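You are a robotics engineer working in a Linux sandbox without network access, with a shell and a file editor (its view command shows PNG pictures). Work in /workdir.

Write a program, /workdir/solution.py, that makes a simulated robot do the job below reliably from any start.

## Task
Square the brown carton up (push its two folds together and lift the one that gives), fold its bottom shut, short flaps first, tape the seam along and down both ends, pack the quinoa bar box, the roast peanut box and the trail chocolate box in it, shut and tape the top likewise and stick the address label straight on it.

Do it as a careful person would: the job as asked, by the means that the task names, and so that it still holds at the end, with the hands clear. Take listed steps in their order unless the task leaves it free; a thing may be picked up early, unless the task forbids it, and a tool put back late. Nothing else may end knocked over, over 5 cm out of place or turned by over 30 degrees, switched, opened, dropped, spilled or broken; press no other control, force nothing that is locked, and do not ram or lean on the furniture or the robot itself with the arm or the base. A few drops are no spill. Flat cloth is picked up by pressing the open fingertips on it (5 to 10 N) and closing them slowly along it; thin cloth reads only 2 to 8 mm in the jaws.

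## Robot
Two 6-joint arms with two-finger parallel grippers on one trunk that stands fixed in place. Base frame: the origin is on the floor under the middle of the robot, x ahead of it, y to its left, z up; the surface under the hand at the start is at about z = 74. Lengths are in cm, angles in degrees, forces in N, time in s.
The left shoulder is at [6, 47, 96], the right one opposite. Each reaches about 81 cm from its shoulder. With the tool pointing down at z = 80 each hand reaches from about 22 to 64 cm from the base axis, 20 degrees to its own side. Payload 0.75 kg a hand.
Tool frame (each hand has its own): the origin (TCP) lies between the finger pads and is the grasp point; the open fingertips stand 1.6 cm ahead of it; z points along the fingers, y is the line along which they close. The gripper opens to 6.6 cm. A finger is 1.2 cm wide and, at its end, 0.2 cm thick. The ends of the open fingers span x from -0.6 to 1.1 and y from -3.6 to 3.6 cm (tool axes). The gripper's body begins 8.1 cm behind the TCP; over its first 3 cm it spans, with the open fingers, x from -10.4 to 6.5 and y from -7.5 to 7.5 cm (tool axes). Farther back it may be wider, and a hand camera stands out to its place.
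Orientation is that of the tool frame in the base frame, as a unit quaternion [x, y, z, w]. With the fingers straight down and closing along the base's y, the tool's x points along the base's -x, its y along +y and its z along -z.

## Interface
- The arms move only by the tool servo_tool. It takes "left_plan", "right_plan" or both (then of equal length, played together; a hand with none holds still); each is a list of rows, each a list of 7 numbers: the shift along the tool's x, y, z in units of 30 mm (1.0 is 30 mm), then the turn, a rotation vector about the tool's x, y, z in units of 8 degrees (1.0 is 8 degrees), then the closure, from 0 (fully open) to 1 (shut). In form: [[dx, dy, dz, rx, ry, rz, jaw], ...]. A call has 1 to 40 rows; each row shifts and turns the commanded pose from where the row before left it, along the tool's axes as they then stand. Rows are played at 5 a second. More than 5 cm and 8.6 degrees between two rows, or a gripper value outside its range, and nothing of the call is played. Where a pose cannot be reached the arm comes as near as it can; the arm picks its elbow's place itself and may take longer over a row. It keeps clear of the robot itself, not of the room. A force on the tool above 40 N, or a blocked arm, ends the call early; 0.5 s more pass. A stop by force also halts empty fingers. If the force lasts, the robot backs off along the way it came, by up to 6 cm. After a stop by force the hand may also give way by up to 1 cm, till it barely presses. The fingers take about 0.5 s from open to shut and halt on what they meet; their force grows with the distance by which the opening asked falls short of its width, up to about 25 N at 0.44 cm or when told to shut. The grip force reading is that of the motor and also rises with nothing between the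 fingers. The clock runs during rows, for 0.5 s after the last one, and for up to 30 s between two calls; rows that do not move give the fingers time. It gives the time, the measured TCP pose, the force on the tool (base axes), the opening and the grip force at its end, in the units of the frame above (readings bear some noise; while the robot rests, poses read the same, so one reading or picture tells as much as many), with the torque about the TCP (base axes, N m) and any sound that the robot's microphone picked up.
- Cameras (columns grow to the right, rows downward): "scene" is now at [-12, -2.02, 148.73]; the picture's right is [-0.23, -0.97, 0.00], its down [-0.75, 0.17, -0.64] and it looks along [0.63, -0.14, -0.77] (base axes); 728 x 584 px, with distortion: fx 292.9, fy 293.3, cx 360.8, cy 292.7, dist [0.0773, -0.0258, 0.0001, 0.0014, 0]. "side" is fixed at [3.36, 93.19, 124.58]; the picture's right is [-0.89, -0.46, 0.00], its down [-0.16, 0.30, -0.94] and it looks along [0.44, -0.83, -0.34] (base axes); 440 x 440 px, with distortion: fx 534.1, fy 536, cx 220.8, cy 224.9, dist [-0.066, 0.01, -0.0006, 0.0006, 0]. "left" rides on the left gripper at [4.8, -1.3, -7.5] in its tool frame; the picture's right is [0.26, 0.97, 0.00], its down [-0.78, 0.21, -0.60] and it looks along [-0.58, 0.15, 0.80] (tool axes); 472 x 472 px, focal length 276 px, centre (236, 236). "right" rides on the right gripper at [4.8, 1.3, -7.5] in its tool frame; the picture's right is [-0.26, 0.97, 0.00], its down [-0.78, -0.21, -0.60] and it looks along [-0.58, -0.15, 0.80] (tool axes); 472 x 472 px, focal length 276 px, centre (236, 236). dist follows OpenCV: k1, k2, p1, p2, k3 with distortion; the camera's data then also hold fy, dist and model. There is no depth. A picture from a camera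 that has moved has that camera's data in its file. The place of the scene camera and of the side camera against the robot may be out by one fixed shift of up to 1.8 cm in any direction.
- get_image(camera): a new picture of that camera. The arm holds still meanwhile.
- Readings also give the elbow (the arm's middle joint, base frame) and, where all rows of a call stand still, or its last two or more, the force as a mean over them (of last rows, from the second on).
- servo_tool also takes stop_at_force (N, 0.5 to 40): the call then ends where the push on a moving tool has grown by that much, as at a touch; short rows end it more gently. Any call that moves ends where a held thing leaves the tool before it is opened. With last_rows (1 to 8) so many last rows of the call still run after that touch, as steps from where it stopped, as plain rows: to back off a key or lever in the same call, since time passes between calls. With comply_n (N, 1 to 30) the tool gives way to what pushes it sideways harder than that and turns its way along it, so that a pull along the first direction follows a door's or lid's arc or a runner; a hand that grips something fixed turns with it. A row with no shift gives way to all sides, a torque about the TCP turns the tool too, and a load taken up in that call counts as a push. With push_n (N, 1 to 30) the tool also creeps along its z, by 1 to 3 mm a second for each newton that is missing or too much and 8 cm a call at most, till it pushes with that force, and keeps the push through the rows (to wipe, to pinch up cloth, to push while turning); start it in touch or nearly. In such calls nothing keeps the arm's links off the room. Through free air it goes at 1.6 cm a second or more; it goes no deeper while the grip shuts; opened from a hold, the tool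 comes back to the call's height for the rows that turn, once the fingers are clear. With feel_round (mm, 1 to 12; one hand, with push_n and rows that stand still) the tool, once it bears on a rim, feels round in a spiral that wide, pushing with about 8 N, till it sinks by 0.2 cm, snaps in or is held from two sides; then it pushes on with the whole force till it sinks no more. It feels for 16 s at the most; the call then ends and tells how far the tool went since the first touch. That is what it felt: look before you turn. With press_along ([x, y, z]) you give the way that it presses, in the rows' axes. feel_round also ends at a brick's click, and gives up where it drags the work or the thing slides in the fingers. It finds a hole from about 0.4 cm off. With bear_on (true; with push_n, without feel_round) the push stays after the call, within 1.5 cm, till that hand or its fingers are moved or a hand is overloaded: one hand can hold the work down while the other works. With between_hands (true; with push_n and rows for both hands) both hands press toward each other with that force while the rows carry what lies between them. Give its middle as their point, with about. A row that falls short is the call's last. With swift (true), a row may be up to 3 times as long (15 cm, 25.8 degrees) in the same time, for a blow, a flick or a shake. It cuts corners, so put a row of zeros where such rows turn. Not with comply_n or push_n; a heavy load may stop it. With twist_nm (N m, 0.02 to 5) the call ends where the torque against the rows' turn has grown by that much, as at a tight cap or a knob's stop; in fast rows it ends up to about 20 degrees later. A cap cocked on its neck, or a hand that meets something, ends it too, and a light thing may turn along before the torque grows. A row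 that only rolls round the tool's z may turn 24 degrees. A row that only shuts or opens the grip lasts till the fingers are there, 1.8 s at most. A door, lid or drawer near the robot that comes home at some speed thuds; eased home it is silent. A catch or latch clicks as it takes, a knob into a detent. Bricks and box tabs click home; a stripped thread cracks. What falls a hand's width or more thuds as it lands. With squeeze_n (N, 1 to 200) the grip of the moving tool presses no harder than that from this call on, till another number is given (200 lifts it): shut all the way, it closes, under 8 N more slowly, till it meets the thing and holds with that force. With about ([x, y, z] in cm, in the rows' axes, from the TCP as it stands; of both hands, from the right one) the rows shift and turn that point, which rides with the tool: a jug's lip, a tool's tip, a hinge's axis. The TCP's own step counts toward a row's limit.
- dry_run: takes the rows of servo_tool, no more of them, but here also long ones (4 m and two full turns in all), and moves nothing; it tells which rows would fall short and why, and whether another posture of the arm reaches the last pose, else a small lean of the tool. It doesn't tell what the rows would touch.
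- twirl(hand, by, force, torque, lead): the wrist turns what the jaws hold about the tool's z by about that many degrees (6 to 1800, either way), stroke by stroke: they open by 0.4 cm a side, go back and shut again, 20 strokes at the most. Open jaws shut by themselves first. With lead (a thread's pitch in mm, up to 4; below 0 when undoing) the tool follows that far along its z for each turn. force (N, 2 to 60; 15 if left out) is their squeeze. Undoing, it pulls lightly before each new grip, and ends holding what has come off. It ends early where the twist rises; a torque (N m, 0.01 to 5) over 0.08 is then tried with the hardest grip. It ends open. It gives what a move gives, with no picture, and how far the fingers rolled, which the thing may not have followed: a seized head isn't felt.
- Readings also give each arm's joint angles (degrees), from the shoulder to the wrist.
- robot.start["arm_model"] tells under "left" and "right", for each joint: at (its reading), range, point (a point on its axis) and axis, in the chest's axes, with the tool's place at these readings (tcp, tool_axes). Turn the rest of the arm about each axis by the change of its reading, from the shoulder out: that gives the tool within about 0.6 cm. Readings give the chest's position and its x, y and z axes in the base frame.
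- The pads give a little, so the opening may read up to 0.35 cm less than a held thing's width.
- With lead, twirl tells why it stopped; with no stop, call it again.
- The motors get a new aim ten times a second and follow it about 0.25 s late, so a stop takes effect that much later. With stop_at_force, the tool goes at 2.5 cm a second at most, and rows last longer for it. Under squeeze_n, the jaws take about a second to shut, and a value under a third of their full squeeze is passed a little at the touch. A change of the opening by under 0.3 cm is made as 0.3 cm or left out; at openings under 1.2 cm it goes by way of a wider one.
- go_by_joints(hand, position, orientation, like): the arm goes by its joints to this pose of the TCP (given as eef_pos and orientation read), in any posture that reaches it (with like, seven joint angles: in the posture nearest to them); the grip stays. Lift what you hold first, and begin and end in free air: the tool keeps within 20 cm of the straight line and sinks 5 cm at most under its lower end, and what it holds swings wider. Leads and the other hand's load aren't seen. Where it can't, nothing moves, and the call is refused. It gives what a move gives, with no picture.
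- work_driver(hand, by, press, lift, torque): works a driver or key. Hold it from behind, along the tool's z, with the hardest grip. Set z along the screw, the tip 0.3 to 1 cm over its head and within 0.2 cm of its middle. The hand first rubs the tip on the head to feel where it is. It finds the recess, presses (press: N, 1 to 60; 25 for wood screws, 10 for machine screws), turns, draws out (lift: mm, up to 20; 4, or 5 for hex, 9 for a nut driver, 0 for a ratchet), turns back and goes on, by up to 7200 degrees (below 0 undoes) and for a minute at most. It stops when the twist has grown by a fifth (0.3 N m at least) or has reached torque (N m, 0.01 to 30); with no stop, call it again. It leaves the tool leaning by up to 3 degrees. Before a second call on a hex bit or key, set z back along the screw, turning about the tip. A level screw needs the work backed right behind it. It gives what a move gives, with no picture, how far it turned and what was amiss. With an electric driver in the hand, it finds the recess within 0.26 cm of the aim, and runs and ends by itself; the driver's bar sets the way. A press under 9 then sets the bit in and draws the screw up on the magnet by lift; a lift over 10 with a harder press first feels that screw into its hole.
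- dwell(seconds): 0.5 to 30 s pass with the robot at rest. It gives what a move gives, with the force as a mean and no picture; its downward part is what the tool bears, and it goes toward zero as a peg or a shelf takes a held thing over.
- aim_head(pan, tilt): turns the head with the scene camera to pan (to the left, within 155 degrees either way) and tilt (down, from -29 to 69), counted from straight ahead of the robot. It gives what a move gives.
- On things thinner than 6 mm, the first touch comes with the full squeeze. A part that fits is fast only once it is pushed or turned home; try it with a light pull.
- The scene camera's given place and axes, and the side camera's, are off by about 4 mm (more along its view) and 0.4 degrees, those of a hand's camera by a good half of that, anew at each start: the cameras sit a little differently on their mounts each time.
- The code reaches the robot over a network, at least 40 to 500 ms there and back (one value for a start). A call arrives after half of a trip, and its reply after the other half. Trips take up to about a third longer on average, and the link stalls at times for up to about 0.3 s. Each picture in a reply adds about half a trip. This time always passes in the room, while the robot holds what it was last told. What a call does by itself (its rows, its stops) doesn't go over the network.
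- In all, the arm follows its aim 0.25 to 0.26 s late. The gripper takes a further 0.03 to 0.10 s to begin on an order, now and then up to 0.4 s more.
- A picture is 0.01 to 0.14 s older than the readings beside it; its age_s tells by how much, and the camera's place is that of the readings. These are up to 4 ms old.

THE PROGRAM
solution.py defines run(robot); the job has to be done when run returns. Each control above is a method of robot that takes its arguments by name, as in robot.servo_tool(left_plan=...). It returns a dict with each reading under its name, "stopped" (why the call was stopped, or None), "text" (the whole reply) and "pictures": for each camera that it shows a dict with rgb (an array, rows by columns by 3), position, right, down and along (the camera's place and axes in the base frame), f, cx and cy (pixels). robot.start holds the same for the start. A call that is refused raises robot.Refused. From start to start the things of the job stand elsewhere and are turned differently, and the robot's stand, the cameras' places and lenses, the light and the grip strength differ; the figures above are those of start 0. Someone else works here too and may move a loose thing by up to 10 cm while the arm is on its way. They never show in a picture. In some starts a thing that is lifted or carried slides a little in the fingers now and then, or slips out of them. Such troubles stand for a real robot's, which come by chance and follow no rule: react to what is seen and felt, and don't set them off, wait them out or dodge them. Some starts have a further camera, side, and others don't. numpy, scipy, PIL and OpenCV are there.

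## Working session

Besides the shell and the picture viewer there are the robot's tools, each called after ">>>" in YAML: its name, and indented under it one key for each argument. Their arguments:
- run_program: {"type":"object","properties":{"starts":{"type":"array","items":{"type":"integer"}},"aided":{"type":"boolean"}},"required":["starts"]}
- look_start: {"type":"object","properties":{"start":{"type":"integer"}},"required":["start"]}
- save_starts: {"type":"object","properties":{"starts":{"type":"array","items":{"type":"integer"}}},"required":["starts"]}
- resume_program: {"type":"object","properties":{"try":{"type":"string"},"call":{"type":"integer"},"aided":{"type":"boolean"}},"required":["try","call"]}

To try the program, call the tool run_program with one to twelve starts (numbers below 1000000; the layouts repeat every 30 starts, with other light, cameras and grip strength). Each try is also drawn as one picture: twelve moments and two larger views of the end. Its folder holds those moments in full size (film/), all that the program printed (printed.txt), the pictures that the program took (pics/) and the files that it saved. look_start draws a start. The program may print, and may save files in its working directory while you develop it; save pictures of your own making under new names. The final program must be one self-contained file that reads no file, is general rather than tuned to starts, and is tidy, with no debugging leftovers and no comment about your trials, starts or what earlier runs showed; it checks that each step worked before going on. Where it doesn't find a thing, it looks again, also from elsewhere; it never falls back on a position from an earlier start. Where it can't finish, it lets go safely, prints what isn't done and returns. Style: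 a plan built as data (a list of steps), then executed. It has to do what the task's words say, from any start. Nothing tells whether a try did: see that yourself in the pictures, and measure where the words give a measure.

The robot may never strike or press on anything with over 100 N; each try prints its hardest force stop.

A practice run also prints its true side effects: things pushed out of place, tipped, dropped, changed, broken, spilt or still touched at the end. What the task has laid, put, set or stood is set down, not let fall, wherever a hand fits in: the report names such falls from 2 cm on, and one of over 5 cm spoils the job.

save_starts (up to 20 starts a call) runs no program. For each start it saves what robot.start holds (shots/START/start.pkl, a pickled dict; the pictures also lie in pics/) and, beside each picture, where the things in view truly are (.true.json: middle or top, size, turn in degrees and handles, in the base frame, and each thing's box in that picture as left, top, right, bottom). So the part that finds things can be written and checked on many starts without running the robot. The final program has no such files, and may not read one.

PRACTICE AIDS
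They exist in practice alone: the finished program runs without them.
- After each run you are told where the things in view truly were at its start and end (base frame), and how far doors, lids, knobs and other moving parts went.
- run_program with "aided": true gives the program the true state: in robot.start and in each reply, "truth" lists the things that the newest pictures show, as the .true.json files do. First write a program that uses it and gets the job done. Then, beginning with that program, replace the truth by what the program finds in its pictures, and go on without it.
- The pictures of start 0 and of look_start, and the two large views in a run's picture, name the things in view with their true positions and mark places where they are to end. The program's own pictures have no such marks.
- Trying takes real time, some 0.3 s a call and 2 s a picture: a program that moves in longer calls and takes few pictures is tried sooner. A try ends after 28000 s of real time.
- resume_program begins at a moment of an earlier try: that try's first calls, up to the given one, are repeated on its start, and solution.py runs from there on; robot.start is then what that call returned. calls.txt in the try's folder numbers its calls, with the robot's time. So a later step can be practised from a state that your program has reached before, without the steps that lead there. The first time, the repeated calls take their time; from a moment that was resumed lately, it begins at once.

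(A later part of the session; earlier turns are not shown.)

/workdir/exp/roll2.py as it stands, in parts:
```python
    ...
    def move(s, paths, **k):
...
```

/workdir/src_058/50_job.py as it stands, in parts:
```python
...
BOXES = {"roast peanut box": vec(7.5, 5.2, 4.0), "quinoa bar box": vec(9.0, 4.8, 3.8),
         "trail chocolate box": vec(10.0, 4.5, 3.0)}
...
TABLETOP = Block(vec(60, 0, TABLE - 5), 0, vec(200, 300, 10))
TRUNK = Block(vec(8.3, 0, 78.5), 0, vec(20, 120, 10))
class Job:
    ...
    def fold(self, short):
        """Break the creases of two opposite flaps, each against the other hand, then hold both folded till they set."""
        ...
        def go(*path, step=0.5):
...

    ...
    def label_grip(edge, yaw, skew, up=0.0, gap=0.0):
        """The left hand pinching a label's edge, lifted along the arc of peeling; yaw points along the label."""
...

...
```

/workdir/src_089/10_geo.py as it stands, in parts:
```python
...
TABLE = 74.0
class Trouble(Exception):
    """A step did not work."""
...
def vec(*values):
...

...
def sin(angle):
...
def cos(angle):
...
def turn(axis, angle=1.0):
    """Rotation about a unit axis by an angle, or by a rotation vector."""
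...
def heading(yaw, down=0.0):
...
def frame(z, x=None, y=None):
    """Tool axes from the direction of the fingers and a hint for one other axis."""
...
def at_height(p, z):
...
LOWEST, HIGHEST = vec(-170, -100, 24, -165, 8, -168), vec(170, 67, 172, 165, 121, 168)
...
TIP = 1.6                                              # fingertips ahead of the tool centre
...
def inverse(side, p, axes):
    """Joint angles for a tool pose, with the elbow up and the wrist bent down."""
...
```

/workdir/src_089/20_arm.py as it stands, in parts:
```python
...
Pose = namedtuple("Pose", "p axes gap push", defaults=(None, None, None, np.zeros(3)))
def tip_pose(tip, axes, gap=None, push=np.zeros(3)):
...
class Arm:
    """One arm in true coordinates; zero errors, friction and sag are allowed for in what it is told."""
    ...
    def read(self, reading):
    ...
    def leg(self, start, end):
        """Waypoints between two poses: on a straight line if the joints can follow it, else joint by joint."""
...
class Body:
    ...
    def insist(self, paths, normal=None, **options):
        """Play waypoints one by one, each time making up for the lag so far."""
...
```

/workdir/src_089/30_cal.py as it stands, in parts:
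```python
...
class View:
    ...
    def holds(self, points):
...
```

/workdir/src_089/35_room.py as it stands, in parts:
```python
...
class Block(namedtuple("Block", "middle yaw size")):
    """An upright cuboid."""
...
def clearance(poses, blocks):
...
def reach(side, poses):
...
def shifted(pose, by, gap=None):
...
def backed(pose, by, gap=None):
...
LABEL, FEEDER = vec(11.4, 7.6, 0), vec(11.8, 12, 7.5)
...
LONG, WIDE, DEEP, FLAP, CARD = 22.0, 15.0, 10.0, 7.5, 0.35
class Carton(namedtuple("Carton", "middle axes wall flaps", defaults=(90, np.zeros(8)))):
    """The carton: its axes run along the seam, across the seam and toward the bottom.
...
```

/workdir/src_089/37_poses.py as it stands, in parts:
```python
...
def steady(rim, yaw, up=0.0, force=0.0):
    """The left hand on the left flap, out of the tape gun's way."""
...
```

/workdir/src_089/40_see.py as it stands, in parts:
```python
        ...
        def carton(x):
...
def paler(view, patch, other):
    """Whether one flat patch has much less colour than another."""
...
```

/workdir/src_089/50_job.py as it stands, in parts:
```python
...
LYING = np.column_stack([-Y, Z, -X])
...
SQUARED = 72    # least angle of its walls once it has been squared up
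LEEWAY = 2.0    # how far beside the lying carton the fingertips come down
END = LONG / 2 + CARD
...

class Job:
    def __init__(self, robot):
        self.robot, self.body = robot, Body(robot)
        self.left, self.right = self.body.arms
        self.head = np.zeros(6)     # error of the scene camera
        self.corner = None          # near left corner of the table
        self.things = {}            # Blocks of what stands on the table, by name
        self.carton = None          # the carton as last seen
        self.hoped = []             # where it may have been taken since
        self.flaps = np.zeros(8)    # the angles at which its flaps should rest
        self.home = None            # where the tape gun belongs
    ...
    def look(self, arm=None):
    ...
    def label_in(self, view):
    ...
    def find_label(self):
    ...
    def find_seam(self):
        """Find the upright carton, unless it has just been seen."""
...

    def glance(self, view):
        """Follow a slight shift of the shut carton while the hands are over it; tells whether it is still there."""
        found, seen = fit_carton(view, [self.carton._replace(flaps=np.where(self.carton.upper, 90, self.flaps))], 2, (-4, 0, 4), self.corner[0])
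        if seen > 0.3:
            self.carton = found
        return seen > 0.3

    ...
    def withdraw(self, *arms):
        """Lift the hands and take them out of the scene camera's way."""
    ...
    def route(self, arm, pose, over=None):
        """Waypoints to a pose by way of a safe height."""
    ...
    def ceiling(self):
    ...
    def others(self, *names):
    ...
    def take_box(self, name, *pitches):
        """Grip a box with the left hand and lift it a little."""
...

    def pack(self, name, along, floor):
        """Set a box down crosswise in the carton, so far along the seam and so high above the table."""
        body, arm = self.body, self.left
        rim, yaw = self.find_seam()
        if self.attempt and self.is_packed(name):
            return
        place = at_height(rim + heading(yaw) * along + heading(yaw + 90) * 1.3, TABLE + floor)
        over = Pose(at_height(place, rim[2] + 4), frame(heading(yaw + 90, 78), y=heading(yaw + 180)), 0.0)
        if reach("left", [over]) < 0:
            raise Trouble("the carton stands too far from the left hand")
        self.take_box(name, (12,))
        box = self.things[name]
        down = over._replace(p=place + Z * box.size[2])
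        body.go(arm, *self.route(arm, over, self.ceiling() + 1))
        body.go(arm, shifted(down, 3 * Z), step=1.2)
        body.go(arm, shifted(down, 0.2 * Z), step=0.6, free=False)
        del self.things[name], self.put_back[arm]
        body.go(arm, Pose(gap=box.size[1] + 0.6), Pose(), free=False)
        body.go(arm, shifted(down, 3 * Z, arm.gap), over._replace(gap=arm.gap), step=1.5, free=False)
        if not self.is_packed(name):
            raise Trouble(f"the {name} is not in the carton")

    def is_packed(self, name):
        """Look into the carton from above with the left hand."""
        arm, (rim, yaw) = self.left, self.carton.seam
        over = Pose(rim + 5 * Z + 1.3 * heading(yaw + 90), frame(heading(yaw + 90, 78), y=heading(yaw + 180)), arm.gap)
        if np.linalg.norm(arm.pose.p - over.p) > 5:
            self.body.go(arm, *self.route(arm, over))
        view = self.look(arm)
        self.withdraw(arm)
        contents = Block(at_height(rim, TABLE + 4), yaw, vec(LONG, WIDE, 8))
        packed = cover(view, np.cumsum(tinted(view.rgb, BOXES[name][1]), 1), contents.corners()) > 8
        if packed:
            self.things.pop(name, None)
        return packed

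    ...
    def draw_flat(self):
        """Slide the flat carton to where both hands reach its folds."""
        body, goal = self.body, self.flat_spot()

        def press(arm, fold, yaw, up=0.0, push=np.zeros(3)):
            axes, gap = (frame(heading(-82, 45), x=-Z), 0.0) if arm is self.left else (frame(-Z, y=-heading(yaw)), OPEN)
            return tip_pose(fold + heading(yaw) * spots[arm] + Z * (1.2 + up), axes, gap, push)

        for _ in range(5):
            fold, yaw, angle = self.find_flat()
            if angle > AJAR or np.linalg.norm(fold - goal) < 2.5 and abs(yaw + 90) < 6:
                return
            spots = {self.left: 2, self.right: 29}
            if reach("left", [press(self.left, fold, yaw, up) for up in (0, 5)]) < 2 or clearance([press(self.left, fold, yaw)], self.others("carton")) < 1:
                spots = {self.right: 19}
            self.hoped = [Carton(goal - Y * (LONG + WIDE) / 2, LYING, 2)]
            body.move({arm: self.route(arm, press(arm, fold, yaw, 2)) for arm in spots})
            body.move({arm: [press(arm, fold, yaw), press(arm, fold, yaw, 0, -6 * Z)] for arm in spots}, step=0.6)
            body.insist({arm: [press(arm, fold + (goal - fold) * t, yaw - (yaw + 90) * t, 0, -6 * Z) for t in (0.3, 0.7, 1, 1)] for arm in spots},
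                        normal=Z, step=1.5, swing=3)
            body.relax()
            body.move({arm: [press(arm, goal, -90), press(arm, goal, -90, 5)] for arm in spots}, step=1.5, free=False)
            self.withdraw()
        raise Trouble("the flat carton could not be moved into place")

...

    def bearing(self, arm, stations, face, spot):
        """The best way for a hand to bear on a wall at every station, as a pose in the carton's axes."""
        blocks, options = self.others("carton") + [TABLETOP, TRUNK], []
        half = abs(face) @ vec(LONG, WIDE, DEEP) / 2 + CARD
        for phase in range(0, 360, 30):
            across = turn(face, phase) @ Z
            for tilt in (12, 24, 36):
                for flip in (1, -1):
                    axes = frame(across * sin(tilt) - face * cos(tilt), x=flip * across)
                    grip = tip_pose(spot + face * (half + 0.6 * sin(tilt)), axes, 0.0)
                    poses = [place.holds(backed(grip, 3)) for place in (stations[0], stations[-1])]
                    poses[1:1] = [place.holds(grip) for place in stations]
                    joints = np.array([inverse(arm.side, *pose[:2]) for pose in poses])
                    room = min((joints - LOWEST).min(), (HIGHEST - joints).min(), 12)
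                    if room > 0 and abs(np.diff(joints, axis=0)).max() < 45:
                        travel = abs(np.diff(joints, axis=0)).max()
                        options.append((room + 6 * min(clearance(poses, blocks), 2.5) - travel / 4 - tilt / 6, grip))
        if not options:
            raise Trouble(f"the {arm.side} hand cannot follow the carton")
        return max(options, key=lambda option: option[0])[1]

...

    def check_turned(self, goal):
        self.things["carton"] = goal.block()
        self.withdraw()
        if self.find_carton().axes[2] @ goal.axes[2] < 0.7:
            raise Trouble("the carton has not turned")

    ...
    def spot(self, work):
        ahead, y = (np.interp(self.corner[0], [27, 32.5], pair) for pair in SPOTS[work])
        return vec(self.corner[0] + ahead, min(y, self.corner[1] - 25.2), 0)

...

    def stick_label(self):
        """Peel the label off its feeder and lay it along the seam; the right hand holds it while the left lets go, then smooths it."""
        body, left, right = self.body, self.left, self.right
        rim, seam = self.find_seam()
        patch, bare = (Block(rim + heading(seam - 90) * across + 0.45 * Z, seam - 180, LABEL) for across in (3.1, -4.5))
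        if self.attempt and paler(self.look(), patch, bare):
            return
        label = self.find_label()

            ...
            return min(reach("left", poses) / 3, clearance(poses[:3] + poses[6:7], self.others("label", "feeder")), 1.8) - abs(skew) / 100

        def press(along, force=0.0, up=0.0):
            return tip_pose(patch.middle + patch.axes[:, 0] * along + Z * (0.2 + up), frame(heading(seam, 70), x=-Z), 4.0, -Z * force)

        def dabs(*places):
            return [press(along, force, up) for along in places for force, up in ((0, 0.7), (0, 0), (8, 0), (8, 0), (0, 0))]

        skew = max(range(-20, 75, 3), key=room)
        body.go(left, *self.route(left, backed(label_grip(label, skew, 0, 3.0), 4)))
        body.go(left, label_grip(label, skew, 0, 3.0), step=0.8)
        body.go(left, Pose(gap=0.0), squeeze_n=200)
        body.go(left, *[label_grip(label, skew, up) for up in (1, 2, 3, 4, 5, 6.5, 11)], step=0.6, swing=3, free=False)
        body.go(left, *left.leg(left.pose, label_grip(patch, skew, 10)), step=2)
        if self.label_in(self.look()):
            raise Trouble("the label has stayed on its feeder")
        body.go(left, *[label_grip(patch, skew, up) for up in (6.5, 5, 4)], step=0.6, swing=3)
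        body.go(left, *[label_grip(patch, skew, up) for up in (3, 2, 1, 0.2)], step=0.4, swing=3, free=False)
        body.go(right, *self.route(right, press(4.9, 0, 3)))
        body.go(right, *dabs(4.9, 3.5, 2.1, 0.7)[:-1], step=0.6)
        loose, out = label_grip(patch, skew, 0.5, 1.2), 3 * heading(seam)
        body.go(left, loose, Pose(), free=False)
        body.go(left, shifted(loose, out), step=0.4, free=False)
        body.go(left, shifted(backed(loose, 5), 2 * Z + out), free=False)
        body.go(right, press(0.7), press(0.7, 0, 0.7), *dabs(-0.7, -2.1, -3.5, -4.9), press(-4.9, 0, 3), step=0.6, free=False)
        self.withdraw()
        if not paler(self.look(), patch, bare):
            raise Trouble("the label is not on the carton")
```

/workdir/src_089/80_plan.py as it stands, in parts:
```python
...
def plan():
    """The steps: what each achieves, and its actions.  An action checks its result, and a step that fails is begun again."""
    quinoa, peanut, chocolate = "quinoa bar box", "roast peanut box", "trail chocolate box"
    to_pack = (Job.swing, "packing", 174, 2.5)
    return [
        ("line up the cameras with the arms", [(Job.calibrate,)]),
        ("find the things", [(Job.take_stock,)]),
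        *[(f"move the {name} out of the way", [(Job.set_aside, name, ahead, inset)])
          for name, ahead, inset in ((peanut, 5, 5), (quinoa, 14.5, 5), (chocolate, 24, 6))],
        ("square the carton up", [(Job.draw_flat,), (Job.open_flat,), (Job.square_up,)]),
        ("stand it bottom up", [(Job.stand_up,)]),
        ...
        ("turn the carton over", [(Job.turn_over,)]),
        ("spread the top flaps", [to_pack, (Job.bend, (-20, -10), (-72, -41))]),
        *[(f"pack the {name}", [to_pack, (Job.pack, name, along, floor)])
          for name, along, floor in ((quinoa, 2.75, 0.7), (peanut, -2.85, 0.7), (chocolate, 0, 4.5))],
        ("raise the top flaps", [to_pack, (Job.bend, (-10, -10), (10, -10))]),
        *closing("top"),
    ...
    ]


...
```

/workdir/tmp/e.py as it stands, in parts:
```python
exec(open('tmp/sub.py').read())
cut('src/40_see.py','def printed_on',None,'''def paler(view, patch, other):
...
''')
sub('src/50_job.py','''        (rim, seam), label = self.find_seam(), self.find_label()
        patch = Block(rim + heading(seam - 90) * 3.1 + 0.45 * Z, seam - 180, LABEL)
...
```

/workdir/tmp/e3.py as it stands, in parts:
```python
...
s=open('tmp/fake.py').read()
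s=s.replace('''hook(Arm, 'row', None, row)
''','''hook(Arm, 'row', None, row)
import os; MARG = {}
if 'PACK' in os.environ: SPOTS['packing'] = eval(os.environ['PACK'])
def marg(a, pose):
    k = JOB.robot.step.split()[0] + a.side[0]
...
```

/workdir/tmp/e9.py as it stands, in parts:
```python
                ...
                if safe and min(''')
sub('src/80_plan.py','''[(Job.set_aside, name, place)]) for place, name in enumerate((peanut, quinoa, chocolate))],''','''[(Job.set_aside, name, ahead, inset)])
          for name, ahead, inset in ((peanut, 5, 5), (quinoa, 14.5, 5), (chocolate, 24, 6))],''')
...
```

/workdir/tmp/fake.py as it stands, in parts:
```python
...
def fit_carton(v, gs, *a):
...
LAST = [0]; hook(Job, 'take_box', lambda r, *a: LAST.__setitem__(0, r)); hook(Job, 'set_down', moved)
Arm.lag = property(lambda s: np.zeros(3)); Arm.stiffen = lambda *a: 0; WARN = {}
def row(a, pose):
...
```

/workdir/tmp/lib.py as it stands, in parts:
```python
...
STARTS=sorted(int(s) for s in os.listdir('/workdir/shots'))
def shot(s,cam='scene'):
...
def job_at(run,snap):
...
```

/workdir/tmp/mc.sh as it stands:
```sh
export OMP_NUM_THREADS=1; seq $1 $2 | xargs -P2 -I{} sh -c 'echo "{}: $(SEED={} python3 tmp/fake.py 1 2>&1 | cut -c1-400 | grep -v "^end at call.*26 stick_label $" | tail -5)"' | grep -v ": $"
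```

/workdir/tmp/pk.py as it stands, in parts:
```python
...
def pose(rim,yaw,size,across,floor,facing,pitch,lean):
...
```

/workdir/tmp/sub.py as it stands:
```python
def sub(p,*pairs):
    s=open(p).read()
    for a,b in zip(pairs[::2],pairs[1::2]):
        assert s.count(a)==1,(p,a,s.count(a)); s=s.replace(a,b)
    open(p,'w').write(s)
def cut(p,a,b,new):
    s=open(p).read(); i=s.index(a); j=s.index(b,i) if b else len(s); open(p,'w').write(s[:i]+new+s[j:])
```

```bash
cd /workdir && for r in 089_start17 089_start19 089_start18 089_start16; do echo $r; sed -n '/-- 5 /,/-- 6 /p' runs/$r/notes.txt | sed 's/  */ /g' | cut -c1-140; done; python3 tmp/raw.py 089_start17 68 100 | cut -c1-170
```

```text
089_start17
#77 -- 5 square the carton up
#78 carton [ 48.6 -33.5 74.6] yaw -105 wall 2 q 0.47 [] 
#87 carton [ 37.3 -26.2 74.5] yaw -104 wall 1 q 0.53 [] 
#96 carton [ 37.4 -26.2 74.5] yaw -104 wall 1 q 0.52 [] 
#105 carton [ 37.4 -26.1 74.5] yaw -104 wall 1 q 0.51 [] 
#114 carton [ 37. -27. 74.5] yaw -101 wall 1 q 0.54 [] 
#122 TROUBLE the flat carton could not be moved into place [('dev', 'steps(job, int(FROM) if SNAP else 0)'), ('steps', 't = carry_out(job, a
#129 carton [ 35.7 -25.4 74.5] yaw -90 wall 1 q 0.56 [] 
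#130 carton [ 35.7 -25.4 74.5] yaw -90 wall 1 q 0.56 [] 
#135 hold L lag[0.3 0. 0.2] F[-0. 4. 7.] R lag[ 0.4 0. -0.2] F[ 1. -6. 1.] 
#140 carton [ 35.5 -22.7 77.2] yaw -90 wall 22 q 0.54 [] 
#144 hold L lag[-0.2 0.1 -0.2] F[0. 6. 1.] R lag[-0.2 0.3 -0.1] F[-3. -7. 19.] 
#148 hold L lag[ 0.2 -0. 0. ] F[ 3. -2. -3.] R lag[-0.1 0.1 -0.2] F[-6. -6. 11.] 
#152 carton [ 35.3 -13.7 81.8] yaw -90 wall 90 q 0.53 [] 
#152 -- 6 stand it bottom up
089_start19
#83 -- 5 square the carton up
#84 carton [ 43.4 -39. 74.5] yaw -92 wall 1 q 0.57 [] 
#93 carton [ 38.4 -33.1 74.5] yaw -92 wall 1 q 0.60 [] 
#102 carton [ 36.1 -30.6 74.5] yaw -91 wall 1 q 0.56 [] 
#103 carton [ 36.1 -30.6 74.5] yaw -91 wall 1 q 0.56 [] 
#108 hold L lag[-0. -0. 0.] F[-1. 5. 9.] R lag[ 0.1 0. -0.3] F[ 2. -7. 4.] 
#113 carton [ 36.1 -28. 77.5] yaw -93 wall 24 q 0.55 [] 
#117 hold L lag[-0.5 -0. -0.3] F[-1. 9. 1.] R lag[-0.2 0.4 0. ] F[-1. -7. 20.] 
#121 hold L lag[ 0.3 -0.2 0.4] F[ 2. -2. -2.] R lag[-0.2 0.3 -0. ] F[-6. -6. 16.] 
#125 carton [ 36.8 -19.3 81.8] yaw -93 wall 92 q 0.59 [] 
#125 -- 6 stand it bottom up
089_start18
#77 -- 5 square the carton up
#78 carton [ 46.1 -26.2 74.5] yaw -94 wall 1 q 0.52 [] 
#87 carton [ 37.2 -21.6 74.6] yaw -94 wall 2 q 0.53 [] 
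#96 carton [ 35.4 -20. 74.6] yaw -90 wall 2 q 0.51 [] 
#97 carton [ 35.5 -20. 74.6] yaw -90 wall 2 q 0.52 [] 
#102 hold L lag[-0.2 -0.1 -0. ] F[2. 1. 6.] R lag[-0.1 0.2 -0.4] F[ 1. -5. 2.] 
#107 carton [ 35.6 -17.6 77.6] yaw -91 wall 25 q 0.53 [] 
#111 hold L lag[-0.9 -0.1 -0.3] F[-1. 8. 3.] R lag[-0.2 0.5 0. ] F[-2. -5. 15.] 
#115 hold L lag[ 0. -0.1 0.2] F[ 4. -2. -2.] R lag[-0.1 0.3 0.1] F[-4. -5. 8.] 
#119 carton [36. -8.8 81.8] yaw -91 wall 93 q 0.57 [] 
#119 -- 6 stand it bottom up
089_start16
#79 -- 5 square the carton up
#80 carton [ 52.7 -29.8 74.5] yaw -69 wall 1 q 0.61 [] 
#89 carton [ 41.2 -20.5 74.6] yaw -82 wall 2 q 0.58 [] 
#98 carton [ 41.1 -20.8 74.7] yaw -86 wall 2 q 0.57 [] 
#99 carton [ 41.4 -20.8 74.6] yaw -86 wall 2 q 0.54 [] 
#104 hold L lag[-0.1 -0.1 -0.1] F[-0. 5. 8.] R lag[-0.2 -0.1 -0.4] F[ 0. -6. 2.] 
#109 carton [ 41. -18.2 77.5] yaw -87 wall 24 q 0.53 [] 
#113 hold L lag[-0.4 -0.1 -0.3] F[-4. 8. 5.] R lag[-0.2 0.5 -0. ] F[-4. -7. 20.] 
#117 hold L lag[ 0.1 -0.2 0.2] F[ 4. -2. -2.] R lag[-0.3 0.4 -0.1] F[-5. -6. 12.] 
#121 carton [40.7 -9.8 81.8] yaw -87 wall 92 q 0.54 [] 
#121 -- 6 stand it bottom up
69 | l goal[45. -0.5 75.4] lag[-0.1 -0. -0.1] push[0. 0. 0.] F[-4. 6. 1.] | r goal[ 30. -62. 102.4] lag[ 0. -0.1 0.2] push[0. 0. 0.] F[-2. 1. -1.]  
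70 | l goal[45.1 -0.5 75.5] lag[-0.1 0.2 0. ] push[0. 0. 0.] F[ 2. -2. 7.] | r goal[ 30. -62. 102.4] lag[ 0. -0.1 0.2] push[0. 0. 0.] F[-2. 2. -2.]  
71 | l goal[45. 0.3 79.3] lag[ 0.2 -0.2 0.9] push[0. 0. 0.] F[ 6. -7. -4.] | r goal[ 30. -62. 102.4] lag[ 0. -0.1 0.2] push[0. 0. 0.] F[-2. 1. -1.]  
72 | l goal[51.8 18.9 77.4] lag[-0.1 -0.1 -0.3] push[0. 0. 0.] F[ 0. 0. -1.] | r goal[ 30. -62. 102.4] lag[ 0. -0.1 0.2] push[0. 0. 0.] F[-1. 2. -2.]  
73 | l goal[51.8 18.9 75.4] lag[ 0.1 0.2 -0.2] push[0. 0. 0.] F[0. 1. 4.] | r goal[ 30. -62. 102.4] lag[ 0. -0.1 0.2] push[0. 0. 0.] F[-2. 2. -2.]  
74 | l goal[51.8 18.9 75.4] lag[0.2 0.1 0.2] push[0. 0. 0.] F[-3. 1. 1.] | r goal[ 30. -62. 102.4] lag[ 0. -0.1 0.2] push[0. 0. 0.] F[-2. 1. -2.]  
75 | l goal[51.8 20. 80.3] lag[-0. -0. 0.1] push[0. 0. 0.] F[ 1. -1. -3.] | r goal[ 30. -62. 102.4] lag[ 0. -0.1 0.2] push[0. 0. 0.] F[-2. 2. -2.]  
76 | l goal[ 30. 44. 102.4] lag[-0. 0. -0.3] push[0. 0. 0.] F[2. 0. 1.] | r goal[ 30. -62. 102.4] lag[ 0. -0.1 0.2] push[0. 0. 0.] F[-2. 1. -1.]  
79 | l goal[ 30. 44. 102.4] lag[-0. 0. -0.3] push[0. 0. 0.] F[ 3. -0. 0.] | r goal[ 48.5 -34. 77.2] lag[ 0.2 0.1 -0.1] push[0. 0. 0.] F[0. 1. 2.]  
80 | l goal[ 30. 44. 102.4] lag[-0. 0. -0.3] push[0. 0. 0.] F[2. 0. 1.] | r goal[ 48.5 -34. 75.2] lag[-0.1 -0.2 -0.1] push[ 0. 0. -6.] F[ 2. 1. 16.]  
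81 | l goal[ 30. 44. 102.4] lag[-0. 0. -0.3] push[0. 0. 0.] F[ 2. -1. 0.] | r goal[ 44.7 -31.7 75.2] lag[-0.4 0.3 -0.2] push[ 0. 0. -6.] F[6. 1. 5.]  
82 | l goal[ 30. 44. 102.4] lag[-0. 0. -0.3] push[0. 0. 0.] F[ 3. -0. 0.] | r goal[ 39.6 -28.4 75.2] lag[-0.1 0.2 -0.2] push[ 0. 0. -6.] F[6. 0. 4.]  
83 | l goal[ 30. 44. 102.4] lag[-0. 0. -0.3] push[0. 0. 0.] F[ 3. -1. 0.] | r goal[ 35.8 -25.8 75.2] lag[-0.2 0.2 -0.2] push[ 0. 0. -6.] F[5. 0. 4.]  
84 | l goal[ 30. 44. 102.4] lag[-0. 0. -0.3] push[0. 0. 0.] F[ 1. -0. 1.] | r goal[ 35.8 -25.8 75.2] lag[-0. 0.1 -0.1] push[ 0. 0. -6.] F[ 5. -1. 4.]  
85 | l goal[ 30. 44. 102.4] lag[-0. 0. -0.3] push[0. 0. 0.] F[ 3. -1. 1.] | r goal[ 35.8 -25.8 80.2] lag[-0.2 -0.2 -0.2] push[0. 0. 0.] F[ 0. 1. -3.]  
86 | l goal[ 30. 44. 102.4] lag[-0. 0. -0.3] push[0. 0. 0.] F[ 2. -0. 1.] | r goal[ 30. -62. 102.4] lag[ 0. -0. 0.] push[0. 0. 0.] F[-2. 3. -2.]  
88 | l goal[ 41.4 -10.2 77.2] lag[ 0.2 0.2 -0.2] push[0. 0. 0.] F[-2. 3. 2.] | r goal[ 34.7 -36.3 77.2] lag[ 0. -0.1 -0.1] push[0. 0. 0.] F[1. 0. 2.]  
89 | l goal[ 41.4 -10.2 75.2] lag[ 0.1 0.1 -0.1] push[ 0. 0. -6.] F[ 0. -2. 13.] | r goal[ 34.7 -36.3 75.2] lag[-0. 0.1 -0.1] push[ 0. 0. -6.] F[-1. -1. 18.]  
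90 | l goal[39.7 -9.7 75.2] lag[-0.9 -0.4 -0.2] push[ 0. 0. -6.] F[ 6. -5. 4.] | r goal[ 35. -36.3 75.2] lag[-0.1 0.1 -0.2] push[ 0. 0. -6.] F[-7. -3. 16.]  
91 | l goal[37.4 -9.2 75.2] lag[-1.5 -0.8 -0.1] push[ 0. 0. -6.] F[ 8. -3. 4.] | r goal[ 35.4 -36.1 75.2] lag[ 0. 0.3 -0.2] push[ 0. 0. -6.] F[-6. -5. 17.]  
92 | l goal[35.8 -8.8 75.2] lag[-1. -0.6 -0. ] push[ 0. 0. -6.] F[ 7. -2. 4.] | r goal[ 35.8 -35.8 75.2] lag[ 0.1 0.6 -0.1] push[ 0. 0. -6.] F[ -9. -10. 20.]  
93 | l goal[35.8 -8.8 75.2] lag[-0.9 -0.6 -0.1] push[ 0. 0. -6.] F[6. 1. 6.] | r goal[ 35.8 -35.8 75.2] lag[ 0.1 0.6 -0.1] push[ 0. 0. -6.] F[-10. -12. 23.]  
94 | l goal[35.8 -8.8 80.2] lag[ 0.2 -0.2 0.4] push[0. 0. 0.] F[ 2. -3. -3.] | r goal[ 35.8 -35.8 80.2] lag[-0.3 0. -0.2] push[0. 0. 0.] F[ 0. 0. -3.]  
95 | l goal[ 30. 44. 102.4] lag[ 0.2 -0.1 -0.2] push[0. 0. 0.] F[ 1. -0. -2.] | r goal[ 30. -62. 102.4] lag[ 0.2 -0.1 0.1] push[0. 0. 0.] F[-2. 1. -2.]  
97 | l goal[ 41.4 -10.2 77.2] lag[-0.1 0.1 0.1] push[0. 0. 0.] F[-4. 3. 2.] | r goal[ 34.8 -36.3 77.2] lag[0.3 0.3 0.4] push[0. 0. 0.] F[0. 1. 1.]  
98 | l goal[ 41.4 -10.2 75.2] lag[-0.1 0. -0.1] push[ 0. 0. -6.] F[ 2. -2. 9.] | r goal[ 34.8 -36.3 75.2] lag[-0.1 0. -0.1] push[ 0. 0. -6.] F[-4. -2. 21.]  
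99 | l goal[39.7 -9.7 75.2] lag[-0.9 -0.5 -0.2] push[ 0. 0. -6.] F[ 6. -6. 3.] | r goal[ 35. -36.3 75.2] lag[ 0.1 0. -0.1] push[ 0. 0. -6.] F[-9. -4. 18.]  
100 | l goal[37.4 -9.2 75.2] lag[-1.4 -0.8 -0.1] push[ 0. 0. -6.] F[ 6. -4. 3.] | r goal[ 35.4 -36.1 75.2] lag[ 0. 0.3 -0.1] push[ 0. 0. -6.] F[-9. -7. 18.]  
```

```bash
cd /workdir && python3 - <<'EOF'
exec(open('tmp/sub.py').read())
J='src/50_job.py'
sub(J,'''            body.insist({arm: [press(arm, fold + (goal - fold) * t, yaw - (yaw + 90) * t, 0, -6 * Z) for t in (0.3, 0.7, 1, 1)] for arm in spots},
                        normal=Z, step=1.5, swing=3)
''','''            body.insist({arm: [press(arm, *stage, 0, -6 * Z) for stage in stages] for arm in spots}, normal=Z, step=1.5, swing=3)
''','''            self.hoped = [Carton(goal - Y * (LONG + WIDE) / 2, LYING, 2)]
''','''            beside = min(fold[1] + max((DEEP / 2 + FLAP) * cos(yaw), -3) - 0.5, goal[1])       # so that the far corner passes the label feeder
            stages = [(fold + (vec(goal[0], beside, TABLE) - fold) * t, yaw - (yaw + 90) * t) for t in (0.3, 0.7, 1)] + [(goal, -90)] * 2
            self.hoped = [Carton(goal - Y * (LONG + WIDE) / 2, LYING, 2)]
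''')
cut(J,'    def pack(self','    def is_packed','''    def pack(self, name, across, floor, facing, lean):
        """Set a box down in the carton, so far right of the seam and above the table.  The hand leans so that its body fits in."""
        body, arm = self.body, self.left
        rim, yaw = self.find_seam()
        if self.attempt and self.is_packed(name):
            return
        place, tilt = at_height(rim + heading(yaw + 90) * across, TABLE + floor), turn(heading(yaw), lean)
        over = Pose(rim + heading(yaw + 90) + 4 * Z, frame(heading(yaw + facing, 90 - PITCH), y=heading(yaw + facing + 90)), 0.0)
        if reach("left", [over, Pose(place + 10 * Z, tilt @ over.axes)]) < 2:
            raise Trouble("the carton stands too far from the left hand")
        self.take_box(name, (PITCH,))
        _, width, height = self.things[name].size
        down = Pose(place + tilt @ Z * height + Z * abs(sin(lean)) * width / 2, tilt @ over.axes, 0.0)
        body.go(arm, *self.route(arm, over, self.ceiling() + 1))
        body.go(arm, shifted(down, 5 * Z), step=1.2)
        body.go(arm, shifted(down, 0.2 * Z), step=0.6, free=False)
        del self.things[name], self.put_back[arm]
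        body.go(arm, Pose(gap=width + 0.6), Pose(), free=False)
        body.go(arm, backed(down, 1.5, arm.gap), shifted(down, 5 * Z, arm.gap), over._replace(gap=arm.gap), step=1.2, free=False)
        if not self.is_packed(name):
            raise Trouble(f"the {name} is not in the carton")

''')
cut(J,'    def bearing(self','    def check_turned','''    def bearings(self, arm, stations, face, spot):
        """The ways in which a hand can bear on a wall at every station."""
        blocks, options = self.others("carton") + [TABLETOP, TRUNK], []
        for phase, tilt, flip in product(range(0, 360, 30), (12, 24, 36), (1, -1)):
            across = turn(face, phase) @ Z
            axes = frame(across * sin(tilt) - face * cos(tilt), x=flip * across)
            grip = tip_pose(spot + face * (WIDE / 2 + CARD + 0.6 * sin(tilt)), axes, 0.0)
            held = [place.holds(grip) for place in stations]
            poses = [backed(held[0], 3), *held, backed(held[-1], 3)]
            joints = np.array([inverse(arm.side, *pose[:2]) for pose in poses])
            room, travel = min((joints - LOWEST).min(), (HIGHEST - joints).min(), 12), abs(np.diff(joints, axis=0)).max()
            if room > 0 and travel < 45:
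                merit = room + np.interp(clearance(poses, blocks), [-3, 1.5, 2.5], [-60, 9, 15]) - travel / 4 - tilt / 6
                options.append(Bearing(merit, grip, [-pose.axes[2, 2] for pose in held]))
        if not options:
            raise Trouble(f"the {arm.side} hand cannot follow the carton")
        return options

    def carry(self, stations, spot):
        """Hold the carton between the hands by its long walls and take it through stations."""
        side, squeeze = Y * np.sign(stations[0].axes[1, 1]), 9
        faces = {self.left: side, self.right: -side}

        def merit(pair):
            """Fingers that point down slide up the wall, so those of one hand must always be about level."""
            dip = np.min([bearing.dips for bearing in pair], 0).max()
            return sum(bearing.merit for bearing in pair) - np.interp(dip, [0.1, 0.21, 0.5], [0, 1, 40])

        pair = max(product(*(self.bearings(arm, stations, face, spot) for arm, face in faces.items())), key=merit)

        def at(place, force=0.0, off=0.0):
            return {arm: place.holds(shifted(bearing.grip, face * off)._replace(push=-face * force))
                    for (arm, face), bearing in zip(faces.items(), pair)}

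        def play(*stages, **options):
            self.body.move({arm: [stage[arm] for stage in stages] for arm in faces}, **options)

        self.hoped = stations[-1:]
        self.body.move({arm: self.route(arm, pose) for arm, pose in at(stations[0], off=3).items()})
        play(at(stations[0]), at(stations[0], squeeze), step=0.7)
        for k in range(1, len(stations), 2):
            play(*[at(place, squeeze) for place in stations[k:k + 2]], step=1.2, swing=4, free=False)
            if np.linalg.norm(self.left.tip - self.right.tip) < WIDE - 0.3:
                raise Trouble("the carton has slipped from the hands")
        play(at(stations[-1]), at(stations[-1], off=3), step=0.8, free=False)
        self.check_turned(stations[-1])

''')
sub(J,'''LEEWAY = 2.0 ''','''PITCH = 21      # by how much the hand leans back as it packs
LEEWAY = 2.0 ''','''

class Job:''','''
# A way to bear on the carton: its merit, the pose in the carton's axes and how far the fingers point down at each station.
Bearing = namedtuple("Bearing", "merit grip dips")


class Job:''',
'''    def glance(self, view):
        """Follow a slight shift of the shut carton while the hands are over it; tells whether it is still there."""
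        found, seen = fit_carton(view, [self.carton._replace(flaps=np.where(self.carton.upper, 90, self.flaps))], 2, (-4, 0, 4), self.corner[0])
''','''    def glance(self, view, radius=2):
        """Follow a slight shift of the shut carton while the hands are over it; tells whether it is still there."""
        shut = self.carton._replace(flaps=np.where(self.carton.upper, 90, self.flaps))
        found, seen = fit_carton(view, [shut], radius, range(-2 * radius, 2 * radius + 1, 4), self.corner[0])
''')
cut(J,'    def stick_label(self','        def press(along, force','''    def patch(self, across=3.1):
        """A place of the label's size on the carton's top, so far left of the seam."""
        rim, yaw = self.carton.seam
        return Block(rim + heading(yaw - 90) * across + 0.45 * Z, yaw - 180, LABEL)

    def label_skew(self):
        """The room that the left hand has to peel and lay the label, and the turn of the hand that gives the most."""
        def room(skew):
            grips = [label_grip(where, skew, up, 3.0) for where in (self.things["label"], self.patch()) for up in (0, 4, 11)]
            poses = grips + [backed(grip, 4) for grip in grips[::3]]
            return min(reach("left", poses) / 3, clearance(poses[:3] + poses[6:7], self.others("label", "feeder")), 1.8) - abs(skew) / 100

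        return max((room(skew), skew) for skew in range(-20, 75, 3))

    def nudge(self):
        """Push the shut carton a little away from the label's feeder."""
        arm, (rim, yaw) = self.left, self.carton.seam
        beside = steady(rim + 4.5 * heading(yaw - 90), yaw, -2.8)
        self.body.go(arm, *self.route(arm, beside))
        self.body.go(arm, shifted(beside, 5.3 * heading(yaw + 90)), beside, step=0.8)
        self.withdraw(arm)
        self.find_seam()

    def stick_label(self):
        """Peel the label off its feeder and lay it along the seam; the right hand holds it while the left lets go, then smooths it."""
        body, left, right = self.body, self.left, self.right
        self.find_seam()
        if self.attempt and self.is_labelled():
            return
        label = self.find_label()
        if self.label_skew()[0] < 0.6 and self.carton.middle[0] > self.corner[0] + 8:
            self.nudge()
        _, skew = self.label_skew()
        body.go(left, *self.route(left, backed(label_grip(label, skew, 0, 3.0), 4)))
        body.go(left, label_grip(label, skew, 0, 3.0), step=0.8)
        body.go(left, Pose(gap=0.0), squeeze_n=200)
        body.go(left, *[label_grip(label, skew, up) for up in (1, 2, 3, 4, 5, 6.5, 11)], step=0.6, swing=3, free=False)
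        body.go(left, *left.leg(left.pose, label_grip(self.patch(), skew, 10)), step=2)
        view = self.look()
        if self.label_in(view):
            raise Trouble("the label has stayed on its feeder")
        self.glance(view, 8)
        patch, seam = self.patch(), self.carton.seam[1]

''')
cut(J,'        skew = max(range(-20, 75, 3), key=room)','        body.go(left, *[label_grip(patch, skew, up) for up in (6.5','')
sub(J,'''        if not paler(self.look(), patch, bare):
            raise Trouble("the label is not on the carton")
''','''        if not self.is_labelled():
            raise Trouble("the label is not on the carton")

    def is_labelled(self):
        return paler(self.look(), self.patch(), self.patch(-4.5))
''')
sub('src/80_plan.py','(Job.bend, (-20, -10), (-72, -41))','(Job.bend, (-58, -33), (-72, -41))','(Job.bend, (-10, -10), (10, -10))','(Job.bend, (6, -10), (10, -10))',
'''        *[(f"pack the {name}", [to_pack, (Job.pack, name, along, floor)])
          for name, along, floor in ((quinoa, 2.75, 0.7), (peanut, -2.85, 0.7), (chocolate, 0, 4.5))],
''','''        *[(f"pack the {name}", [to_pack, (Job.pack, name, *place)])
          for name, *place in ((quinoa, 4.0, 0.7, 180, 13), (peanut, -2.4, 0.7, 180, -9), (chocolate, 1.4, 4.6, 90, 0))],
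''')
EOF
grep -n "bearing\|glance" src/[0-8]*.py | head -20; time MARG=1 sh tmp/fall.sh 0 1 2 5; grep -n "CORNER = " tmp/fake.py
```

```text
src/50_job.py:118:    def glance(self, view, radius=2):
src/50_job.py:425:    def bearings(self, arm, stations, face, spot):
src/50_job.py:450:            dip = np.min([bearing.dips for bearing in pair], 0).max()
src/50_job.py:451:            return sum(bearing.merit for bearing in pair) - np.interp(dip, [0.1, 0.21, 0.5], [0, 1, 40])
src/50_job.py:453:        pair = max(product(*(self.bearings(arm, stations, face, spot) for arm, face in faces.items())), key=merit)
src/50_job.py:456:            return {arm: place.holds(shifted(bearing.grip, face * off)._replace(push=-face * force))
src/50_job.py:457:                    for (arm, face), bearing in zip(faces.items(), pair)}
src/50_job.py:758:        if not self.glance(self.look()) or left.lag[2] < -1.5:
src/50_job.py:826:        self.glance(view, 8)
src/60_tape.py:37:        job.glance(view)
0: end at call 521 26 stick_label 
[27.  25.5 74. ] (array([ 36.5, -14.5,  86.5]), 138, (array([ 57. , -66. ,  76.9]), np.float64(0.0)), (array([51. , 19.5, 75.5]), -90)) 'carry_out', ''), ('turn_over', ''), ('carry', '')] L lag[0. 0. 0.] F[1. 1. 1.] R lag[0. 0. 0.] F[ 0. -0.  0.]
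1: end at call 526 26 stick_label 
[32.5 25.5 74. ] (array([ 42. , -12. ,  86.5]), 138, (array([ 58.7, -69.9,  76.9]), np.float64(14.0)), (array([56.5, 19.5, 75.5]), -90)) 'carry_out', ''), ('turn_over', ''), ('carry', '')] L lag[0. 0. 0.] F[-1. -0.  0.] R lag[0. 0. 0.] F[0. 0. 0.]

25l:3
5: end at call 527 26 stick_label 
[27.  25.5 74. ] (array([ 36.5, -14.5,  86.5]), 138, (array([ 56.2, -69.1,  76.9]), np.float64(-6.0)), (array([51. , 19.5, 75.5]), -90)) 'carry_out', ''), ('turn_over', ''), ('carry', '')] L lag[0. 0. 0.] F[ 0.  1. -0.] R lag[0. 0. 0.] F[-0.  0. -0.]
2: end at call 523 26 stick_label 
[32.5 35.5 74. ] (array([ 42. , -12. ,  86.5]), 138, (array([ 57. , -66. ,  76.9]), np.float64(0.0)), (array([56.5, 29.5, 75.5]), -90)) 'carry_out', ''), ('turn_over', ''), ('carry', '')] L lag[0. 0. 0.] F[1. 0. 0.] R lag[0. 0. 0.] F[-0. -1. -1.]

4l:3 25l:3
36:CORNER = vec(32.5 if T['quinoa bar box']['centre'][0] > 38 else 27, 35.5 if T['roast peanut box']['centre'][1] > 7 else 25.5, TABLE)
39:    CORNER = vec(*[(27, 25.5), (32.5, 25.5), (32.5, 35.5)][int(SEED) % 3], TABLE) + vec(U(0.7), U(0.7), 0)
real	0m16.378s
user	0m29.907s
sys	0m0.254s
```

```bash
cd /workdir && python3 - <<'EOF'
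exec(open('tmp/sub.py').read())
sub('tmp/fake.py',"Arm.lag = property(lambda s: np.zeros(3));","Arm.lag = property(lambda s: np.zeros(3)); Arm.tip = property(lambda s: s.goal.p + s.goal.axes[:, 2] * TIP);",
"[(27, 25.5), (32.5, 25.5), (32.5, 35.5)][int(SEED) % 3]","[(27, 25.5), (32.5, 25.5), (32.5, 35.5), (27, 31), (27.5, 20.3)][int(SEED) % 5]")
EOF
grep -n "\.tip\b" src/[0-8]*.py; time sh tmp/mc.sh 1 60
```

```text
src/50_job.py:467:            if np.linalg.norm(self.left.tip - self.right.tip) < WIDE - 0.3:
4: end at call 566 26 stick_label {('14 turn_over', 'right', 'platform'): 0.6}
6: SLIDE roast peanut box (array([37.6, 20.3, 76. ]), -90) [45.6 20.3 76. ] Block(middle=array([39.6,  0.5, 82.9]), yaw=-7.5052653707279005, size=array([23.2, 24.6, 17.9])) (array([67.4, -3.6, 77.8]), -35.211157753852305)
13: end at call 530 26 stick_label {('6 stand_up', 'right', 'platform'): 1.0}
14: end at call 528 26 stick_label {('14 turn_over', 'right', 'platform'): 0.6}
15: end at call 531 26 stick_label {('4 set_aside', 'right', 'feeder'): 0.3}
19: SLIDE roast peanut box (array([32.4, 15.9, 76. ]), -90) [36.4 15.9 76. ] Block(middle=array([34.6, -4.4, 82.9]), yaw=-6.4679867506159905, size=array([24. , 24.5, 17.9])) (array([62. , -8. , 77.8]), -12.888199956464092)
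24: SLIDE roast peanut box (array([32.3, 15.2, 76. ]), -90) [43.3 15.2 76. ] Block(middle=array([33.7, -4. , 82.9]), yaw=-8.713660396528745, size=array([23.3, 24.6, 17.9])) (array([62. , -9.9, 77.8]), -35.61467856737781)
31: #92 4 set_aside TROUBLE the right arm cannot reach that far
GAVE UP move the trail chocolate box out of the way the right arm cannot reach that far
end at call 97 4 set_aside 
[33.1 24.9 74. ] (array([ 52.9, -37.2,  74.6]), 98, (array([ 54.3, -71.9,  76.9]), np.float64(12.801484351614633)), (array([55. , -3.6, 75.5]), -100.54848055002365)) 'slide_box', ''), ('go', ''), ('move', '')] L lag[0. 0. 0.] F[-1. -0.  0.] R lag[0. 0. 0.] F[0. 0. 0.]
34: SLIDE roast peanut box (array([31.8, 15.8, 76. ]), -90) [35.8 15.8 76. ] Block(middle=array([33.9, -5. , 82.9]), yaw=-11.56025860529431, size=array([22.8, 24.6, 17.8])) (array([62.3, -4.5, 77.8]), 14.834551224889339)
end at call 543 26 stick_label {('6 stand_up', 'right', 'platform'): 1.0}
36: SLIDE roast peanut box (array([37.1, 20.4, 76. ]), -90) [41.1 20.4 76. ] Block(middle=array([39.6, -0.2, 82.9]), yaw=-9.946988477630262, size=array([23.1, 24.6, 17.9])) (array([63.8, -6.2, 77.8]), -26.496156939119516)
46: SLIDE roast peanut box (array([38.1, 19.9, 76. ]), -90) [42.1 19.9 76. ] Block(middle=array([39.5, -0.3, 82.9]), yaw=-7.392705812956407, size=array([23. , 24.6, 17.8])) (array([67.4, -4. , 77.8]), -34.14474375928475)
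#337 17 pack TROUBLE the left arm cannot reach that far
[33.1 24.9 74. ] (array([39.6,  0.1, 79.3]), 173, (array([ 51.5, -67.8,  76.9]), np.float64(-4.239073229060825)), (array([57.1, 18.9, 75.5]), -90)) 'slide_box', ''), ('go', ''), ('move', '')] L lag[0. 0. 0.] F[-1. -0.  0.] R lag[0. 0. 0.] F[0. 0. 0.]
56: SLIDE roast peanut box (array([37.8, 19.8, 76. ]), -90) [45.8 19.8 76. ] Block(middle=array([41.4, -0.1, 82.9]), yaw=-9.972661559521741, size=array([23.5, 24.5, 17.8])) (array([68.2, -2.1, 77.8]), -17.657871278209797)
real	4m54.976s
user	8m42.038s
sys	0m4.631s
```

```bash
cd /workdir && sed -i 's/((peanut, 5, 5), (quinoa/((peanut, 5, 4.3), (quinoa/' src/80_plan.py && sed -i 's/self.corner\[1\] - 25.2/self.corner[1] - 25.8/' src/50_job.py && V=1 SEED=31 python3 tmp/fake.py 1 | cut -c1-330; head -c 2500 /tmp/fk131/notes.txt; python3 - <<'EOF'
exec(open('/workdir/tmp/lib.py').read())
for s in STARTS[:12]:
    T=shot(s)[1]; print(s,[(T[k]['centre'][:2],T[k]['yaw']) for k in list(BOXES)+['address label'] if k in T])
for r in ('082_start12','083_start13','088_start14','088_start15',*['089_start%d'%k for k in range(16,22)]):
    j=job_at(r,'2'); print(r,j.corner[:2],[(j.things[k].middle[:2].round(1).tolist(),round(j.things[k].yaw)) for k in list(BOXES)+['label']])
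EOF
```

```text
SLIDE quinoa bar box (array([ 41.2, -10.8,  75.9]), -27.642890253698308) [38.4 -8.  75.9] Block(middle=array([ 52.9, -37.2,  74.6]), yaw=-81.61260003020271, size=array([37.4, 25. ,  1.2])) (array([66. , -7.5, 77.8]), -21.478288267333497)
SLIDE trail chocolate box (array([55. , -3.6, 75.5]), -100.54848055002365) [47.2  4.2 75.5] Block(middle=array([ 52.9, -37.2,  74.6]), yaw=-81.61260003020271, size=array([37.4, 25. ,  1.2])) (array([66. , -7.5, 77.8]), -21.478288267333497)
#68 4 set_aside TROUBLE the right arm cannot reach that far
SLIDE trail chocolate box (array([55. , -3.6, 75.5]), -100.548 
[33.1 24.9 74. ] (array([ 52.9, -37.2,  74.6]), 98, (array([ 54.3, -71.9,  76.9]), np.float64(12.801484351614633)), (array([55. , -3.6, 75.5]), -100.54848055002365)) 'slide_box', ''), ('go', ''), ('move', '')] L lag[0. 0. 0.] F[-1. -0.  0.] R lag[0. 0. 0.] F[0. 0. 0.]

#0 -- 0 line up the cameras with the arms
#28 -- 1 find the things
#35 -- 2 move the roast peanut box out of the way
#47 -- 3 move the quinoa bar box out of the way
#65 -- 4 move the trail chocolate box out of the way
#68 TROUBLE the right arm cannot reach that far [('slide_box', ''), ('go', ''), ('move', '')] L lag[0. 0. 0.] F[-1. -0.  0.] R lag[0. 0. 0.] F[0. 0. 0.]
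#76 TROUBLE the right arm cannot reach that far [('slide_box', ''), ('go', ''), ('move', '')] L lag[0. 0. 0.] F[-1. -0.  0.] R lag[0. 0. 0.] F[0. 0. 0.]
#84 TROUBLE the right arm cannot reach that far [('slide_box', ''), ('go', ''), ('move', '')] L lag[0. 0. 0.] F[-1. -0.  0.] R lag[0. 0. 0.] F[0. 0. 0.]
#92 TROUBLE the right arm cannot reach that far [('slide_box', ''), ('go', ''), ('move', '')] L lag[0. 0. 0.] F[-1. -0.  0.] R lag[0. 0. 0.] F[0. 0. 0.]
0 [([36.1, 1.1], 1.0), ([35.8, -8.7], -24.0), ([47.6, -3.7], -84.0), ([59.8, -2.3], -124.0)]
1 [([41.1, 1.8], 18.0), ([40.4, -8.8], -3.0), ([50.7, -6.0], -93.0), ([60.7, -4.8], -82.0)]
2 [([42.6, 10.7], -6.0), ([42.3, 0.3], 27.0), ([53.1, 4.8], -102.0), ([63.0, 5.8], -72.0)]
3 [([41.7, 12.8], -13.0), ([41.2, 2.2], -38.0), ([53.0, 5.4], -83.0), ([62.7, 4.5], -84.0)]
4 [([42.8, 10.5], 8.0), ([41.3, 0.7], 9.0), ([53.1, 8.0], -100.0), ([62.7, 5.5], -95.0)]
5 [([38.0, 3.4], 20.0), ([37.6, -9.6], 20.0), ([46.8, -5.0], -90.0), ([56.0, -6.2], -85.0)]
6 [([38.4, 2.3], 4.0), ([37.7, -6.4], 12.0), ([48.2, -4.1], -84.0), ([59.4, -0.7], -120.0)]
7 [([40.9, 11.2], 28.0), ([39.9, 2.4], -1.0), ([53.7, 6.4], -91.0), ([65.1, 8.6], -127.0)]
8 [([42.3, 12.0], 3.0), ([40.5, 3.8], 8.0), ([52.7, 7.4], -66.0), ([64.2, 8.9], -109.0)]
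9 [([37.3, 1.4], 9.0), ([36.3, -7.0], 14.0), ([45.9, -5.5], -86.0), ([56.2, -3.9], -106.0)]
10 [([41.8, 12.8], -19.0), ([40.7, 2.6], -1.0), ([52.5, 4.0], -67.0), ([63.2, 4.7], -74.0)]
11 [([41.8, 12.0], 17.0), ([41.9, 0.1], -12.0), ([52.9, 5.3], -85.0), ([61.7, 5.7], -101.0)]
082_start12 [33.  35.5] [([42.0, 11.0], 5), ([43.4, 3.4], 0), ([54.8, 5.2], 104), ([64.6, 5.9], 8)]
083_start13 [32.8 25. ] [([41.1, 2.5], 3), ([42.2, -7.4], -8), ([53.0, -4.4], 84), ([60.9, -5.7], 1)]
088_start14 [33.  35.8] [([41.9, 10.4], -7), ([40.0, 1.0], 169), ([53.2, 5.8], 82), ([61.1, 7.9], 0)]
088_start15 [32.5 36. ] [([41.2, 12.3], 8), ([42.7, 3.8], 165), ([53.1, 6.8], 110), ([62.5, 7.2], 7)]
089_start16 [32.8 35.5] [([43.0, 12.7], 178), ([42.1, 2.2], 21), ([53.8, 7.2], 88), ([62.5, 8.2], -14)]
089_start17 [27.8 25.2] [([37.9, 2.3], -17), ([35.1, -9.0], -19), ([48.1, -3.9], 94), ([55.8, -5.5], -3)]
089_start18 [27.  31.2] [([38.1, 6.4], 2), ([34.6, -0.8], -4), ([48.9, 2.9], 99), ([57.0, 1.5], -2)]
089_start19 [27.8 20.2] [([36.3, -2.4], 162), ([35.2, -13.6], 7), ([46.8, -10.2], 87), ([57.8, -8.8], 19)]
089_start20 [32.8 36. ] [([42.8, 11.9], 10), ([41.1, 3.9], 175), ([51.3, 5.4], 87), ([60.8, 7.7], 12)]
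089_start21 [32.2 35.8] [([42.3, 12.5], 180), ([41.3, 2.3], -1), ([52.2, 6.4], 90), ([62.6, 6.4], 0)]
```

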